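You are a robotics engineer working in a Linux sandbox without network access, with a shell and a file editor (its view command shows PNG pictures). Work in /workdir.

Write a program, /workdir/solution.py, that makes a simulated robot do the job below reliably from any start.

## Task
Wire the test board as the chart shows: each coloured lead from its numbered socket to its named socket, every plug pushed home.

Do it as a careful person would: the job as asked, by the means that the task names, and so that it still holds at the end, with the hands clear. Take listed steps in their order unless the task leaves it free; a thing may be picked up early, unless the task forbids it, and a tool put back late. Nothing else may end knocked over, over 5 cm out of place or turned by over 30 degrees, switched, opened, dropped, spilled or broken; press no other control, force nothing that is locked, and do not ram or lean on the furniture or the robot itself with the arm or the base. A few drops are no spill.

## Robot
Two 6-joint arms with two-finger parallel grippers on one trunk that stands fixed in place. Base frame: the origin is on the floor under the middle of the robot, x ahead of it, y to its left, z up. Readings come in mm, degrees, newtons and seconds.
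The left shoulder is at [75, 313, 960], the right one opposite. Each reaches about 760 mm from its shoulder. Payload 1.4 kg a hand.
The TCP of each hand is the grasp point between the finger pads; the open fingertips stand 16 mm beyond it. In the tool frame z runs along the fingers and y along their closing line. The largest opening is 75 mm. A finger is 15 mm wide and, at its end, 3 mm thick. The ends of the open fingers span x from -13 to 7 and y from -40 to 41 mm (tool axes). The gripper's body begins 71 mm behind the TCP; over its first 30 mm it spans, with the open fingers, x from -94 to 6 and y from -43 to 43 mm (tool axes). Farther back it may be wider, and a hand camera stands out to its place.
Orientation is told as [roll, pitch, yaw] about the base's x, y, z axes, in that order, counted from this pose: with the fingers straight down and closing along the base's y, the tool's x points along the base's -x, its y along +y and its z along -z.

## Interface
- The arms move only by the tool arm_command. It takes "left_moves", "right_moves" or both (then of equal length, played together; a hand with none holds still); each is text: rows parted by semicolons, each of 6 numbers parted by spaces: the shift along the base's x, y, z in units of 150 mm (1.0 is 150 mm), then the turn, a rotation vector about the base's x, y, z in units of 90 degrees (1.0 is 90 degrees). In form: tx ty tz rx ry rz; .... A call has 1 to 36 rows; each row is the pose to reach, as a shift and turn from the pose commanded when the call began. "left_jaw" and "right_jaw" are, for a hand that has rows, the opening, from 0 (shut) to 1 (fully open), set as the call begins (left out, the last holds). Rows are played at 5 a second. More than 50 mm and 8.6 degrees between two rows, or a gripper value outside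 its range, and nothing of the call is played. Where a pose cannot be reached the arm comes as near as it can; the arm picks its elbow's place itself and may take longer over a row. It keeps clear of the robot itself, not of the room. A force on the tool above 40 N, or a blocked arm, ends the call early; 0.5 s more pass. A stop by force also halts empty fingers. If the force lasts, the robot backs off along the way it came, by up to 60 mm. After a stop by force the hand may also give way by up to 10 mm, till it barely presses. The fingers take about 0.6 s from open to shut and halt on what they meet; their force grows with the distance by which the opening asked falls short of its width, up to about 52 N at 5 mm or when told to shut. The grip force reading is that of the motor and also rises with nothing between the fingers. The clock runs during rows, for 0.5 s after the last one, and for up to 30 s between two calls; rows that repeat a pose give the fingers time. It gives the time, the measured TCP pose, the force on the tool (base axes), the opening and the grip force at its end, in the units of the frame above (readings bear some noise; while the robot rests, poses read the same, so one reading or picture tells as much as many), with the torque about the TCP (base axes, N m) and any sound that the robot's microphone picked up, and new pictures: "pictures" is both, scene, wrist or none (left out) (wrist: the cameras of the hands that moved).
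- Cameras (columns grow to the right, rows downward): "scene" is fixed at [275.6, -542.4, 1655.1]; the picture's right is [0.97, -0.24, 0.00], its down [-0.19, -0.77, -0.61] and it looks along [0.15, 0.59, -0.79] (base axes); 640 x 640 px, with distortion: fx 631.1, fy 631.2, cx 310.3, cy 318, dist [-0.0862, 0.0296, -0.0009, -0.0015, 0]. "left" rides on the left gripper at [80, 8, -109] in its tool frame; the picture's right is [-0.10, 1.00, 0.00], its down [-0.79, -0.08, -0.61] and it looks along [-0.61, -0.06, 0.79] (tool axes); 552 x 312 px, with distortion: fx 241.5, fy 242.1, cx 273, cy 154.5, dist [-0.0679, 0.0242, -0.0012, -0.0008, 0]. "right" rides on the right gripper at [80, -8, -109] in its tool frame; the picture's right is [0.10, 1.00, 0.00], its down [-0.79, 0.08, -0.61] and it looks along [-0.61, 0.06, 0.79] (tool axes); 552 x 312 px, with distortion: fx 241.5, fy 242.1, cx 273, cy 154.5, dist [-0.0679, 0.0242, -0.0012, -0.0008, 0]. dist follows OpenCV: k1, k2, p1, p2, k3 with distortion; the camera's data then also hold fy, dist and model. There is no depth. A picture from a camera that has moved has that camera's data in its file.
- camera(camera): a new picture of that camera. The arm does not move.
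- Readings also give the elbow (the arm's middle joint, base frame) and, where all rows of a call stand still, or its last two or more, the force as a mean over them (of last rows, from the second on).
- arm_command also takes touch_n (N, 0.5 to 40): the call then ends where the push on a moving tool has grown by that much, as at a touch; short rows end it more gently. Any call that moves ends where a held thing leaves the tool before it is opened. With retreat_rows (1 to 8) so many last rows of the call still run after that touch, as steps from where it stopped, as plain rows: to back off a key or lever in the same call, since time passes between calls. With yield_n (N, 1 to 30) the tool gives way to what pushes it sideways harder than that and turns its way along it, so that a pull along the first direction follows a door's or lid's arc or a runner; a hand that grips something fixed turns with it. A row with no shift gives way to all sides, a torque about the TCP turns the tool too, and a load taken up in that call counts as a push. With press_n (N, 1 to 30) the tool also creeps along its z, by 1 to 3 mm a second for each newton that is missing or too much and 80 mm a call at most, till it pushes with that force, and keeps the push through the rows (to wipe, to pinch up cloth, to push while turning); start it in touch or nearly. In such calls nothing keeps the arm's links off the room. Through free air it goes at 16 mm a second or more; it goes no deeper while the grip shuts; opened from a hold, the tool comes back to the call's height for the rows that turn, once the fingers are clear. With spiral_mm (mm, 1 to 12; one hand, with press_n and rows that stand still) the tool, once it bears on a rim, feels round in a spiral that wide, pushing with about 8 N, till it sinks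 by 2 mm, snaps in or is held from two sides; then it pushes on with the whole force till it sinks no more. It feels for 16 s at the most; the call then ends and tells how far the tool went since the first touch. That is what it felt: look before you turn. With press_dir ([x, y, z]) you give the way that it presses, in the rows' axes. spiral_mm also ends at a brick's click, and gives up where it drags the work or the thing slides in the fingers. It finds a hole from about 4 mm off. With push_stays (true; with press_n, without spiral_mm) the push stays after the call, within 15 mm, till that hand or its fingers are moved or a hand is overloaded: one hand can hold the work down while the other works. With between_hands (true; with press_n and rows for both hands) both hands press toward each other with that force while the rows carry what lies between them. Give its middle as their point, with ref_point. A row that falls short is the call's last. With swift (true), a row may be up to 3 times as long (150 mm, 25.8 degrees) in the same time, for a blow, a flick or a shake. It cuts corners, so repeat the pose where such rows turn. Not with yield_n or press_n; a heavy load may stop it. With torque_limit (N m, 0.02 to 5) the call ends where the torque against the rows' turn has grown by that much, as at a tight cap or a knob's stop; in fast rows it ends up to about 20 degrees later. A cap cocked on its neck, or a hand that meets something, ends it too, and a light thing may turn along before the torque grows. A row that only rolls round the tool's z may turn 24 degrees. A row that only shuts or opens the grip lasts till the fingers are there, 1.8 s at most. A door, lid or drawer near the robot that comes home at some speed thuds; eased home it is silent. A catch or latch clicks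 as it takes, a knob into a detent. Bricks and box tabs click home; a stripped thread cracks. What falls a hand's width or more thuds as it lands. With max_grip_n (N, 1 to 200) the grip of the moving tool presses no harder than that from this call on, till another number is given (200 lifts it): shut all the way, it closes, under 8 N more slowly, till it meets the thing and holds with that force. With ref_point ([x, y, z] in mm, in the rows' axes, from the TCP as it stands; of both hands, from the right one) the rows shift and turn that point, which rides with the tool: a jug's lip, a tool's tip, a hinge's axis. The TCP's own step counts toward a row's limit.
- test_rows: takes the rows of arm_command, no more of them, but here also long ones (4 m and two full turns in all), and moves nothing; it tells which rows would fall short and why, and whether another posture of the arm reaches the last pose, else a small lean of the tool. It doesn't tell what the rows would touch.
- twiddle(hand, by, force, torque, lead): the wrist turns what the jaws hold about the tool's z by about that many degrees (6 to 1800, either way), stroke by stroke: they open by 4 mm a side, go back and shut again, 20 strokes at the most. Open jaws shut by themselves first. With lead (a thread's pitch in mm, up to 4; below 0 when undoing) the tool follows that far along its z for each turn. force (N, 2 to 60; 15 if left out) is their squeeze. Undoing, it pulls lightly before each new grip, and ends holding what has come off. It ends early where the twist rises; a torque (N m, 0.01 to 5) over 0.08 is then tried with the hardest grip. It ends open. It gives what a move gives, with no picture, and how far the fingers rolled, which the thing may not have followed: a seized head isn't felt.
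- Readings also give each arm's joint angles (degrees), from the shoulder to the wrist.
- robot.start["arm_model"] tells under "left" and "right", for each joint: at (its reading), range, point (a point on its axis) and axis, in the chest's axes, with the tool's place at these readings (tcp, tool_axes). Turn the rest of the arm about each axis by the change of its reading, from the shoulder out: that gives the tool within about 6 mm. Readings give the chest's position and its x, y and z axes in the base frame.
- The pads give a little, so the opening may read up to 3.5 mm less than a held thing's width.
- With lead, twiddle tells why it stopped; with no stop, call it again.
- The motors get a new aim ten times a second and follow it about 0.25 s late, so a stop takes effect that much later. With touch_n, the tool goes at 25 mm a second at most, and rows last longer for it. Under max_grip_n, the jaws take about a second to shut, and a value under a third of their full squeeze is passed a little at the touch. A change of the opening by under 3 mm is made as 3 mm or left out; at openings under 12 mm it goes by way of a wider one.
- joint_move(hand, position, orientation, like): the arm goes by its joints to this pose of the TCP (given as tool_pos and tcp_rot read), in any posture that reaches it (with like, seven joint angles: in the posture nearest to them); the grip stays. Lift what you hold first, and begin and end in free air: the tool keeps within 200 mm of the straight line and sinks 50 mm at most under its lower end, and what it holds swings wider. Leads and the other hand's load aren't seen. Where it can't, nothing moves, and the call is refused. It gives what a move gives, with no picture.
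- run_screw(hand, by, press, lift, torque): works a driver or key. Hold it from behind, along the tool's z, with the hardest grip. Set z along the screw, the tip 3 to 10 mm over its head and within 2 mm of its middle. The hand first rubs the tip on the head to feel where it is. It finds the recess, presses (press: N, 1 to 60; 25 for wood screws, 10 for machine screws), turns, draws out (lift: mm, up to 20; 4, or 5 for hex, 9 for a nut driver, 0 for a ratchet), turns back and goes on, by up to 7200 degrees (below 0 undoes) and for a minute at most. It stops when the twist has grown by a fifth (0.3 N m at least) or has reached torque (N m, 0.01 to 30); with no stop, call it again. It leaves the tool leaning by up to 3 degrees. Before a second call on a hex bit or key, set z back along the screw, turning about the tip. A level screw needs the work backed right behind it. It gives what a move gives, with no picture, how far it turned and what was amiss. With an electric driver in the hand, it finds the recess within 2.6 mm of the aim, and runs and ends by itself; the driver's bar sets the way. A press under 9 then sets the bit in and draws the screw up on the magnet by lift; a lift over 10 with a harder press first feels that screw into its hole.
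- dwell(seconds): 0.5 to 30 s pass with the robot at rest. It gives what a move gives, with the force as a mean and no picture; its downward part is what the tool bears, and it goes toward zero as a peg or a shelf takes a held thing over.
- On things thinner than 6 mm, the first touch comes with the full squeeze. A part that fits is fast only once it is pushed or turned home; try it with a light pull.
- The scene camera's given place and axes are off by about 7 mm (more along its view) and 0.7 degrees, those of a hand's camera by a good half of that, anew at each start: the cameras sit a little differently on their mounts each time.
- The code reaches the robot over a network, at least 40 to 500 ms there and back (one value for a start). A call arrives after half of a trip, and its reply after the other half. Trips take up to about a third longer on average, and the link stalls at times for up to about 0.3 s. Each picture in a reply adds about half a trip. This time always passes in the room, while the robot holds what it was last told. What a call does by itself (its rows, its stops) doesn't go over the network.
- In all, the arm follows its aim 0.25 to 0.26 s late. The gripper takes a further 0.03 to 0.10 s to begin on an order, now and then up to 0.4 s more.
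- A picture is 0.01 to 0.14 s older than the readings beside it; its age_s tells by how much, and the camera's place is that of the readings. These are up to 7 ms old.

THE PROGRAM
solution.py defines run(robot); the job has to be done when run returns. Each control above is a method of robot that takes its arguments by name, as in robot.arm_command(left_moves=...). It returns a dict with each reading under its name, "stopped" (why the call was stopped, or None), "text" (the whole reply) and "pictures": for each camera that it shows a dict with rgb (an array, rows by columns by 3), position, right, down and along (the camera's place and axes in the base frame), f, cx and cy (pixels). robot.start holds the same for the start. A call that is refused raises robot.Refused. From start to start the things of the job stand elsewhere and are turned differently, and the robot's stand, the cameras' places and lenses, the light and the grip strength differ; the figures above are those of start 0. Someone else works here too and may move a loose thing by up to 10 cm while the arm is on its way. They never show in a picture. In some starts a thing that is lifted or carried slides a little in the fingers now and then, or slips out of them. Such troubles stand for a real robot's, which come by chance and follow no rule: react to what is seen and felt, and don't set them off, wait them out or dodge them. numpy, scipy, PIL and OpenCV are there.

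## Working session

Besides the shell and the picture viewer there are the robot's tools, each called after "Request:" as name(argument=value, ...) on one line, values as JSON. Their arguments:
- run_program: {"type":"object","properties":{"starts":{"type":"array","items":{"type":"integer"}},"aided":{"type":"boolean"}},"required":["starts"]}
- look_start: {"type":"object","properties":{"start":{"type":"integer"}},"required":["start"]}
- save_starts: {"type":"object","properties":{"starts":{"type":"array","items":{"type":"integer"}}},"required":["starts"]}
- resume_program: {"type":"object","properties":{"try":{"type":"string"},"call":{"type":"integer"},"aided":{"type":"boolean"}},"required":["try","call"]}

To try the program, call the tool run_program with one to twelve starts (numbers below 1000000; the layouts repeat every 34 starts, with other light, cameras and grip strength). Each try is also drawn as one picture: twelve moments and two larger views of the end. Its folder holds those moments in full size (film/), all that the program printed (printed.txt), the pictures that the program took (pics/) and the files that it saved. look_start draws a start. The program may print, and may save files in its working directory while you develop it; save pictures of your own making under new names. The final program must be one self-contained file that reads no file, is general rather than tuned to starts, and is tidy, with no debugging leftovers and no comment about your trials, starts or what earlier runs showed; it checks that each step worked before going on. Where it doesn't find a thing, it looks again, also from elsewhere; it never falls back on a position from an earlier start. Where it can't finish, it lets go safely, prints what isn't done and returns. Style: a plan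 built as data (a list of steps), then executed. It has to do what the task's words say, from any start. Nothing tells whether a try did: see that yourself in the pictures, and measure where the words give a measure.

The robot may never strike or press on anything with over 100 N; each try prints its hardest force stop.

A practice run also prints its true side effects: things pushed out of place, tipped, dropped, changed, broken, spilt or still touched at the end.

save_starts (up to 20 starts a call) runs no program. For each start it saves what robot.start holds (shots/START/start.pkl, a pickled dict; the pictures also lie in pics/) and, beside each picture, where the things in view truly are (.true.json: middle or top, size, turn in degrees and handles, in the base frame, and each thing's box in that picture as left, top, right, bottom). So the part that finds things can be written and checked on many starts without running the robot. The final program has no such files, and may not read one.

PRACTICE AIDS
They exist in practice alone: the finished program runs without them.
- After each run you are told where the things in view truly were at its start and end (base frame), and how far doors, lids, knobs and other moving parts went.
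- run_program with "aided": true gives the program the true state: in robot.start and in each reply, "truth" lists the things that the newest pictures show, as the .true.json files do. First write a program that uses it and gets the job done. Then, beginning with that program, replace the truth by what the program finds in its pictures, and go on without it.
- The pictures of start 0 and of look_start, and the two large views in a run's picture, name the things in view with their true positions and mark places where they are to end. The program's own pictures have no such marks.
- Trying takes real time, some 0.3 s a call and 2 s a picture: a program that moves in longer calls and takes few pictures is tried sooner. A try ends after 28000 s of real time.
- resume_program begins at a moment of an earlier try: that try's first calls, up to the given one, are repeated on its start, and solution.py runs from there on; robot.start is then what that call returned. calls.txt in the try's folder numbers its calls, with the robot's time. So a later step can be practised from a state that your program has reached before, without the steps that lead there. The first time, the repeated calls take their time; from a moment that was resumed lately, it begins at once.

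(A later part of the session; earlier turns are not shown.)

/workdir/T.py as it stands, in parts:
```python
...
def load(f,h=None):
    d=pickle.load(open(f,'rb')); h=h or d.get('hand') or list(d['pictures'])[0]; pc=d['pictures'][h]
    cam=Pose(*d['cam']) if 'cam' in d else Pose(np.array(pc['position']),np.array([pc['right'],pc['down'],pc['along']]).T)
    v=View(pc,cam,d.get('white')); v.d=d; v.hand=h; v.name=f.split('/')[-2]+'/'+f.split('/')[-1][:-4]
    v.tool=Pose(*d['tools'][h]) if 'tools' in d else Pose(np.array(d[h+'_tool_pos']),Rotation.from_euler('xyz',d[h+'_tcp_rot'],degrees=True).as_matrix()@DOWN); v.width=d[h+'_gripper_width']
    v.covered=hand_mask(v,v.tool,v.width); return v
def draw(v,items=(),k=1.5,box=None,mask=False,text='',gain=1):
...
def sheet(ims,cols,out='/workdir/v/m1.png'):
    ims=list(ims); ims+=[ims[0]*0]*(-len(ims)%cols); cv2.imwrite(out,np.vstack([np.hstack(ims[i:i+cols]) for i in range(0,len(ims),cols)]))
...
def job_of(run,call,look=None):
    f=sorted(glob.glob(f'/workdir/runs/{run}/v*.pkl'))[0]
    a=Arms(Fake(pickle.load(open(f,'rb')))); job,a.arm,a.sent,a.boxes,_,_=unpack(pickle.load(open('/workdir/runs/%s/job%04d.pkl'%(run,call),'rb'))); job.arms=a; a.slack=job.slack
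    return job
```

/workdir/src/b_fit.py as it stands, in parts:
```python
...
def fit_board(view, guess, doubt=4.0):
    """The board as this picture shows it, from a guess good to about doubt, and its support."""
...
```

```bash
cd /workdir && cat src/b_fit.py; for r in 043_start{1026,1021,1039,1047}; do awk '/^KEEP/{if($2=="plug_in"){n++; printf "%s%s:", (n%2?" | ":" "), substr($3,1,2); first=1}} /^fit_board/{if(first){printf "%d",$3; first=0}} END{print ""}' runs/$r/log.txt; done
```

```text
# ---------------------------------------------------------------- fitting models to edges

Edges = namedtuple("Edges", "points along weight bright")


def box_hides(eye, points, low, high):
    """Whether a box lies between the eye and the points (all in the box's frame)."""
    way = eye - points
    way = np.where(np.abs(way) < 1e-6, 1e-6, way)
    a, b = (np.asarray(low) - points) / way, (np.asarray(high) - points) / way
    enter, leave = np.minimum(a, b).max(-1), np.maximum(a, b).min(-1)
    return (leave > np.maximum(enter, 0)) & (enter < 1)


def trace_edges(view, points, along, reach, bright=None):
    """Seeks the picture's edge across each model edge.

    Gives the offset in pixels, its strength, the strength right on the model's edge, and how
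    the offset follows a move of the point. With bright (a step toward the brighter side), only
    edges of that sense count.
    """
    at = view.pixels(points)
    tangent = unit(view.pixels(points + 0.3 * along) - at)
    normal = tangent[..., ::-1] * [1, -1]
    slope = np.stack([((view.pixels(points + 0.3 * axis) - at) * normal).sum(-1) / 0.3 for axis in np.eye(3)], -1)
    pace = max(0.5, reach / 8)
    count = int(np.ceil(reach / pace)) + 1
    offsets = np.arange(-count, count + 1) * pace
    line = at[..., None, :] + normal[..., None, :] * offsets[:, None]
    colour = sum(view.sample(line + k * tangent[..., None, :]) for k in (-1.2, 0.0, 1.2)) / 3
    change = colour[..., 2:, :] - colour[..., :-2, :]
    strength = np.sqrt((change ** 2).sum(-1))
    if bright is not None:
        sense = np.sign((slope * bright).sum(-1))[..., None]
        strength = strength * (change.sum(-1) * sense >= 0)
    offsets = offsets[1:-1]
    best = (np.sqrt(strength) * (1 - 0.4 * (offsets / offsets[-1]) ** 2)).argmax(-1).clip(1, len(offsets) - 2)
    before, peak, after = (np.take_along_axis(strength, best[..., None] + k, -1)[..., 0] for k in (-1, 0, 1))
    offset = offsets[best] + pace * np.clip(0.5 * (before - after) / np.minimum(before - 2 * peak + after, -1e-3), -1, 1)
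    seen = view.inside(at, 2)
    return offset, peak * seen, strength[..., count - 1] * seen, slope


def fit_poses(views, p, R, model, prior, spread, reaches):
    """Refines many poses of a model at once.

    model(eye) gives the edges that show from eye, in the model's frame. The poses are drawn
    toward prior, whose spread is a 6 by 6 matrix (mm and radians). Gives places, axes and
    each pose's support in the pictures.
    """
    precision = np.linalg.inv(spread)
    for reach in reaches:
        away = np.c_[p - prior.p, rotvec(R @ np.swapaxes(prior.R, -1, -2))]
        normal, pull = np.tile(precision, (len(p), 1, 1)), -away @ precision
        support = -0.5 * np.einsum("hi,ij,hj->h", away, precision, away)
        for view in views:
            edges = model(np.einsum("hji,hj->hi", R, view.pose.p - p))
            turned = [None if v is None else v @ np.swapaxes(R, 1, 2) for v in (edges.points, edges.along, edges.bright)]
            points = turned[0] + p[:, None]
            offset, strength, on_edge, slope = trace_edges(view, points, turned[1], reach, turned[2])
            weight = edges.weight * (view.sample(view.pixels(points), view.covered) == 0)
            support += (weight * (np.log1p(on_edge / 6) - 0.6)).sum(1)
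            scale = max(0.4, reach / 3)
            weight = weight * strength ** 2 / (strength ** 2 + 64) / (scale ** 2 + offset ** 2)
            jacobian = np.concatenate([slope, np.cross(turned[0], slope)], -1)
            normal += np.einsum("hn,hni,hnj->hij", weight, jacobian, jacobian)
            pull += np.einsum("hn,hni->hi", weight * offset, jacobian)
        step = np.linalg.solve(normal, pull[..., None])[..., 0]
        p, R = p + step[:, :3], rotmat(step[:, 3:]) @ R
    return p, R, support


def spread_of(mm, degrees, axes=np.eye(3)):
    """The spread of a pose, from standard deviations along and about the given axes."""
    frame = np.kron(np.eye(2), axes)
    return frame @ np.diag(np.r_[np.ones(3) * mm, np.radians(np.ones(3) * degrees)] ** 2) @ frame.T


# ---------------------------------------------------------------- the hand in its own camera
# Points on the open finger at +y, in the tool's frame.

FINGER_OUTSIDE = np.array([(4.5, 40.9, 14.5), (4.5, 45.3, -9.5), (4.5, 62.0, -50.0)])
FINGER_INSIDE = np.array([(-8.5, 37.5, 11.5), (-15.5, 37.5, 0.5), (-26.5, 37.5, -14.5), (-40.5, 37.5, -36.5)])
FINGER_END = np.array([4.5, 39.2, 15.8])
OPEN = 75.0


def hand_mask(view, tool, width):
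    """The pixels that the camera's own gripper covers."""
    tip = np.r_[FINGER_OUTSIDE[:2], FINGER_INSIDE[:2], [FINGER_END, (4.5, 37.5, 15.8)]]
    root = np.r_[FINGER_OUTSIDE[1:], FINGER_INSIDE[1:], [(4.5, 63, -70), (-58, 37.5, -55)]]
    parts = [(part - [0, (OPEN - width) / 2, 0]) * [1, s, 1] for part in (tip, root) for s in (1, -1)]
    parts.append(np.array(list(itertools.product((4.5,), (-20 - width * 0.6, 20 + width * 0.6), (-60, -125)))))
    mask = np.zeros(view.rgb.shape[:2], np.uint8)
    for part in parts:
        cv2.fillConvexPoly(mask, cv2.convexHull(view.pixels(place(tool, part)).round().astype(np.int32)), 1)
    return cv2.dilate(mask, np.ones((3, 3), np.uint8))


def fit_mount(pictures, mount):
    """The camera's true pose on its tool, from the outline of the open fingers."""
    rows = []
    for s in (1, -1):
        for line, out in ((FINGER_OUTSIDE * [1, s, 1], s), (FINGER_INSIDE * [1, s, 1], -s)):
            rows += [np.r_[a + t * (b - a), unit(b - a), 0, out, 0]
                     for a, b in zip(line, line[1:]) for t in np.linspace(0.15, 0.85, 6)]
        rows += [np.r_[FINGER_END * [1, s, 1], 0, 1, 0, UP]] * 4
    points, along, bright = np.split(np.array(rows), 3, axis=1)
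    starts = mount.p + np.array(list(itertools.product((-5.0, 0.0, 5.0), repeat=3)))
    p, R, support = fit_poses([View(picture, mount) for picture in pictures], starts, np.tile(np.eye(3), (27, 1, 1)),
                              lambda eye: Edges(points - mount.p, along, np.ones((len(eye), len(points))), bright),
                              Pose(mount.p, np.eye(3)), spread_of(4, 0.2), (8, 6, 4, 3, 2, 1.5, 1.5))
    best = support.argmax()
    return compose(inverse(Pose(p[best] - R[best] @ mount.p, R[best])), mount)


# ---------------------------------------------------------------- the board
# Its frame: origin on the wood under the middle of the numbered row, x toward the named row, y along the rows.

SOCKETS = 8
PITCH, NAMED_X, SOCKET_Z, BOARD_Z = 42.0, 95.0, 22.0, TABLE_Z + 15
BAR = np.array([[-14.0, -167.0, 0.0], [14.0, 167.0, SOCKET_Z]])
BLOCK = np.array([[-12.0, -13.0, 0.0], [12.0, 13.0, SOCKET_Z]])
WOOD = np.array([[-54.0, -179.0], [163.0, 179.0]])
NUMBER_LABEL = np.array([[-41.0, -15.0], [-19.0, 15.0]])
NAME_LABEL = np.array([[57.0, -20.0], [73.0, 20.0]])
HOLE = np.array([[-4.35, -6.0], [4.35, 6.0]])

Socket = namedtuple("Socket", "named index")


def mouth(socket):
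    """The middle of a socket's opening, in the board's frame."""
    return np.array([NAMED_X * socket.named, ((SOCKETS - 1) / 2 - socket.index) * PITCH, SOCKET_Z])


def board_edges():
    rows = []

    def outline(corners, z, inside_bright, sides, count):
        (x0, y0), (x1, y1) = corners[0][:2], corners[1][:2]
        for t in (np.arange(count) + 0.7) / (count + 0.4):
            x, y = x0 + t * (x1 - x0), y0 + t * (y1 - y0)
            for side, point, inward in (("f", (x0, y), (1, 0)), ("b", (x1, y), (-1, 0)),
                                        ("r", (x, y0), (0, 1)), ("l", (x, y1), (0, -1))):
                if side in sides:
                    rows.append([*point, z, inward[1], inward[0], 0, *np.multiply(inward, inside_bright), 0])

    for index in range(SOCKETS):
        near, far = mouth(Socket(False, index))[:2], mouth(Socket(True, index))[:2]
        outline(NUMBER_LABEL + near, 0, 1, "fbrl", 4)
        outline(NAME_LABEL + near, 0, 1, "fb", 4)
        outline(HOLE + far, SOCKET_Z, -1, "fbrl", 3)
        outline(BLOCK[:, :2] + far, SOCKET_Z, 1, "brl", 3)
    outline(BAR, 0, -1, "f", 24)
    outline(BAR, SOCKET_Z, -1, "b", 24)
    outline(BAR, SOCKET_Z, -1, "rl", 4)
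    return np.split(np.array(rows, float), 3, axis=1)


BOARD_EDGES = board_edges()


def board_model(eye):
    points, along, bright = BOARD_EDGES
    boxes = [BAR] + [BLOCK + mouth(Socket(True, index)) * [1, 1, 0] for index in range(SOCKETS)]
    hidden = np.any([box_hides(eye[:, None], points, low + 0.6, high - 0.6) for low, high in boxes], 0)
    return Edges(points, along, 1.0 - hidden, bright)


def fit_board(view, guess, doubt=4.0):
    """The board as this picture shows it, from a guess good to about doubt, and its support."""
    steps = (-1.5, 0, 1.5)
    starts = guess.p + doubt * np.array(list(itertools.product(steps, steps, (0,))))
    p, R, support = fit_poses([view], starts, np.tile(guess.R, (len(starts), 1, 1)), board_model, guess,
                              spread_of(2 * doubt, doubt / 2), (7, 6, 5, 4, 3, 2, 1.5, 1.5))
    best = support.argmax()
    return Pose(p[best], R[best]), support[best]


def seek_board(view):
    """Finds the board anywhere on the table, by its blue bar and white labels on brown wood.

    The camera may look some degrees off its readings, so several leans of it are tried.
    """
    warmth = np.log((view.rgb[..., 0] + 8) / (view.rgb[..., 2] + 8))
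    warmth = np.clip(warmth - np.median(warmth[view.covered == 0]), -0.5, 0.5) * (view.covered == 0)
    cell, half = 4.0, np.array([112.0, 200.0])
    around = np.stack(np.mgrid[-half[0]:half[0]:cell, -half[1]:half[1]:cell], -1)
    kernels = {}
    for yaw in range(-18, 19, 3):
        x, y = np.moveaxis(around @ rz(yaw)[:2, :2], -1, 0)
        on_wood = (x > WOOD[0, 0]) & (np.abs(y) < WOOD[1, 1])
        label = (x > NUMBER_LABEL[0, 0]) & (x < NUMBER_LABEL[1, 0]) & (np.abs(wrap(y - PITCH / 2, PITCH)) < NUMBER_LABEL[1, 1])
        label |= (x > NAME_LABEL[0, 0]) & (x < NAME_LABEL[1, 0])
        low = on_wood * ((x < BAR[0, 0] - 2) | ((x > 42) & (x < 80))) - 2.0 * label * (np.abs(y) < 168)
        kernels[yaw] = (low.astype(np.float32), -np.float32((np.abs(x) < BAR[1, 0]) & (np.abs(y) < BAR[1, 1])))
    ground = np.stack(np.mgrid[120:780:cell, -480:600:cell], -1)
    found = []
    for a, b in itertools.product(range(-8, 9, 4), repeat=2):
        lean = Pose(view.pose.p - rx(a) @ ry(b) @ view.pose.p, rx(a) @ ry(b))
        flats = []
        for z in (BOARD_Z, BOARD_Z + SOCKET_Z):
            pixels = view.pixels(place(lean, np.dstack([ground, np.full(ground.shape[:2], z)])))
            flats.append(np.float32(view.sample(pixels, np.float32(warmth)) * view.inside(pixels)))
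        for yaw, pair in kernels.items():
            score = sum(cv2.matchTemplate(flat, kernel, cv2.TM_CCORR) for flat, kernel in zip(flats, pair))
            i, j = np.unravel_index(score.argmax(), score.shape)
            found.append((score[i, j], compose(lean, Pose(np.r_[ground[i, j] + half, BOARD_Z], rz(yaw)))))
    found.sort(key=lambda item: -item[0])
    best = max((fit_board(view, guess, 6.0) for _, guess in found[:6]), key=lambda item: item[1])[0]
    return max((fit_board(view, shifted(best, k * PITCH * best.R[:, 1])) for k in range(-3, 4)), key=lambda item: item[1])


# ---------------------------------------------------------------- the plug
# Its frame: origin in the middle of the body's shoulder, z toward the tip, x along the body's wider side.

BODY = np.array([[-8.0, -7.0, -24.0], [8.0, 7.0, 0.0]])
TIP = np.array([[-5.25, -3.75, 0.0], [5.25, 3.75, 8.5]])
TIP_END = np.array([3.6, 2.9, 10.0])
ROUNDING, BOOT_END, BOOT_RADII = 1.2, -33.0, (4.5, 2.9)


def plug_edges():
    """Rows of point, direction, the normals of the two faces that meet there, and the rounding."""
    rows = []

    def edge(a, b, first, second, count, radius=0.0):
        first, second = unit(first), unit(second)
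        for t in (np.arange(count) + 0.8) / (count + 0.6):
            rows.append(np.r_[a + t * (b - a) - radius * (first + second), unit(b - a), first, second, radius])

    for sx, sy in itertools.product((1, -1), repeat=2):
        for (low, high), count, radius in ((BODY, 6, ROUNDING), (TIP, 3, 0.0)):
            corner = high * [sx, sy, 0]
            edge(corner + UP * low[2], corner + UP * high[2], (sx, 0, 0), (0, sy, 0), count, radius)
    for axis, sign in itertools.product((0, 1), (1, -1)):
        out, across = sign * np.eye(3)[axis], np.eye(3)[1 - axis]
        for half, z, first, second, radius in ((BODY[1], BODY[0, 2], out, -UP, ROUNDING), (BODY[1], 0, out, UP, ROUNDING),
                                               (TIP[1], 0, out, out, 0.0), (TIP[1], TIP[1, 2], out, out + UP, 0.0),
                                               (TIP_END, TIP_END[2], out + UP, UP, 0.0)):
            middle, span = out * half[axis] + UP * z, across * half[1 - axis]
            edge(middle - span, middle + span, first, second, 4 if radius else 3, radius)
    return np.split(np.array(rows), [3, 6, 9, 12], axis=1)


PLUG_EDGES = plug_edges()


def plug_model(eye):
    points, along, first, second, radius = PLUG_EDGES
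    way = unit(eye[:, None] - points)
    facing = np.stack([(way * first).sum(-1), (way * second).sum(-1)])
    front, outline = facing.max(0), facing.min(0) < 0
    inner = 0.4 * np.clip(facing.min(0) / 0.2 - 1, 0, 1)
    weight = np.clip(front / 0.1, 0, 1) * np.where(outline | (first == second).all(1), 1.0, inner)
    grazing = unit(np.cross(way, along))
    grazing *= np.sign((grazing * (first + second)).sum(-1, keepdims=True))
    points = points + radius * np.where(outline[..., None], grazing, unit(first + second))
    sideways, toward = unit(np.cross(eye, UP))[:, None], unit(eye * [1, 1, 0])[:, None]
    t, sign = np.array([0.25, 0.55, 0.85] * 2)[:, None], np.repeat([1, -1], 3)[:, None]
    slant = sideways * sign * (BOOT_RADII[1] - BOOT_RADII[0]) + UP * (BOOT_END - BODY[0, 2])
    boot = sideways * sign * BOOT_RADII[0] + UP * BODY[0, 2] + t * slant
    points = np.concatenate([points, boot, toward * BOOT_RADII[1] + UP * BOOT_END], 1)
    along = np.concatenate([np.broadcast_to(along, way.shape), unit(slant), sideways], 1)
    weight = np.c_[weight, np.ones((len(eye), len(t))), np.full(len(eye), 2.0)]
    for (low, high), margin in ((BODY, 0.7), (TIP, 0.3)):
        weight = weight * ~box_hides(eye[:, None], points, low + margin, high - margin)
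    return Edges(points, along, weight, None)
 | or:81 or:392 | gr:-5 gr:363 | pu:106 pu:262 | br:38 br:227 | ye:9 ye:192 | re:-57 re:122 | bl:-68 bl:90 | wh:-88 wh:-73 | wh:88
 | or:163 or:483 | gr:22 gr:411 | pu:111 pu:310 | br:37 br:355 | ye:35 ye:323 | re:9 re:183 | bl:-42 bl:175 | wh:-73 wh:41
 | or:188 or:574 | gr:58 gr:488 | pu:115 pu:418 | br:6 br:334 | ye:-39 ye:316 | re:-2 re:261 | bl:-31 bl:235 | wh:-80 wh:175
 | or:167 or:496 | gr:64 gr:463 | pu:116 pu:390 | br:-42 br:312 | ye:-11 ye:243 | ye:223 re:10 | re:241 bl:-5 | bl:202 bl:-34 | bl:223 bl:-17 | bl:236
```

```bash
cd /workdir && for a in 1021:1165 1039:1090 1026:1156 1026:828 1047:573; do echo -n "$a "; ./K 043_start${a%:*} ${a#*:} 999 fit_board | sed 's/fit_board//; s/\.[0-9]* d//' | uniq | tr -d '\n'; echo; done; cat > t5.py <<'E'
from T import *
ims=[]
for run,call,ns in (('043_start1021',1165,(215,216)),('043_start1039',1090,None),('043_start1026',828,None)):
    job=job_of(run,call)
    import subprocess
    ns=[int(l.split()[2]) for l in subprocess.check_output(['./K',run,str(call),'999','look']).decode().splitlines()][:2]
    for n in ns:
        v=load(f'runs/{run}/v{n:03d}.pkl'); b,s=fit_board(v,job.board,2.0)
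        ims.append(draw(v,[(board_model,b)],1.5,text='%d %s'%(s,b.p-job.board.p)))
sheet(ims,2)
E
python3 t5.py
```

```text
1021:1165  -73 [1 0.3 -2.9] -65 [-1.7 1.1 0.3] -78 [-2.1 -3.6 -0.6] -22 [-1.1 -2.2 -3.8] -27 [0.7 0.4 -2.6] -24 [0.6 1 -1.9] -40 [-1.2 -1.2 -2.3] -5 [-1.3 -2.3 -2.3] -17 [0.5 0.2 -3.1] -40 [-0.9 0.6 -2.4] -24 [0.8 0.6 -2.8] -42 [0.7 -0 -2.6]
1039:1090  -80 [0.1 -0.1 -5.5] -16 [-0.9 -0.1 -4.5] -4 [-0.8 -0.6 -4.1] -3 [-0.1 -1 -4.6] -17 [0.2 -0.7 -4.7] -36 [0.1 -0.8 -4.4]
1026:1156  -88 [1.1 -0.1 -2.1] -61 [-0.1 0.7 -3.9] -35 [1.5 -0.8 -5.1]
1026:828  -57 [1.1 1.6 -2.1] -14 [-1 0.9 -2.5] -17 [-0.6 2.5 -2] -20 [-0.5 1.9 -3] -21 [-0.9 1 -2.4]
1047:573  -42 [1 -2.3 2.6] 55 [0.2 -2.3 -1.7]
```

View /workdir/v/m1.png

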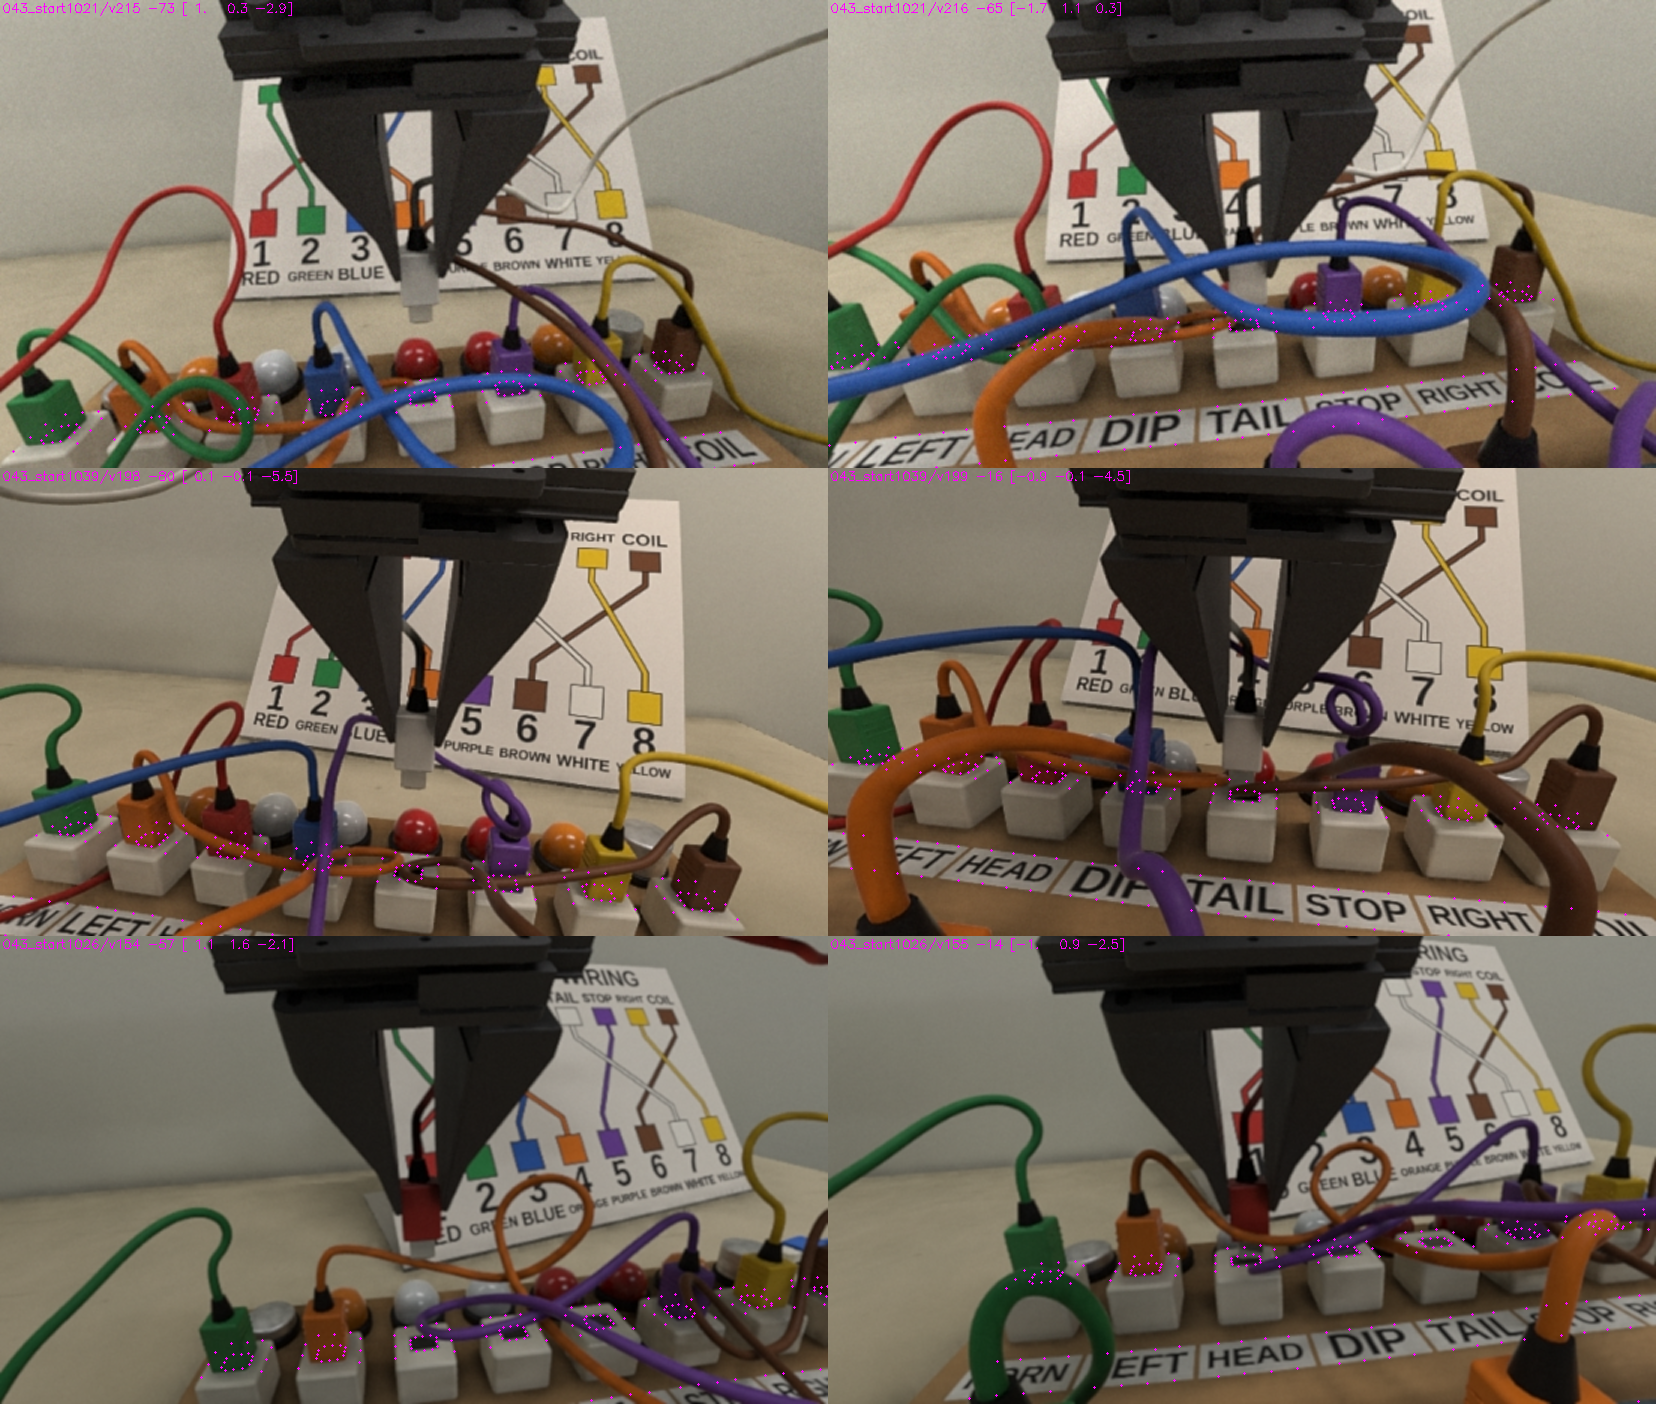

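```bash
cd /workdir; ls; wc -l src/*.py; cat exp.py
```

```text
I
K
L
P.py
S
T.py
ba.py
ba_views.pkl
bak
boards.npy
build.sh
cal016.pkl
d1.txt
d2.txt
dry.py
e1.py
e2.py
ed.py
ev_hang.py
exp.py
exp_wire.py
fails.py
firsts.py
hang_test.py
ins.py
ins2.py
ins3.py
ins4.py
ins5.py
kin.py
lib0.py
m.py
mont.py
paths.py
pics
runs
shots
show.sh
snaps.py
solution.py
src
start0
t.py
t1.py
t2.py
t3.py
t4.py
t5.py
touch_test.py
tr.py
v
vm.py
   200 src/a_base.py
   271 src/b_fit.py
   280 src/c_see.py
   243 src/d_motion.py
   138 src/dev.py
    99 src/e_survey.py
   208 src/f_job.py
   213 src/g_pick.py
   191 src/h_pass.py
   278 src/i_plug.py
   141 src/j_plan.py
  2262 total
MAXFAIL=7
```

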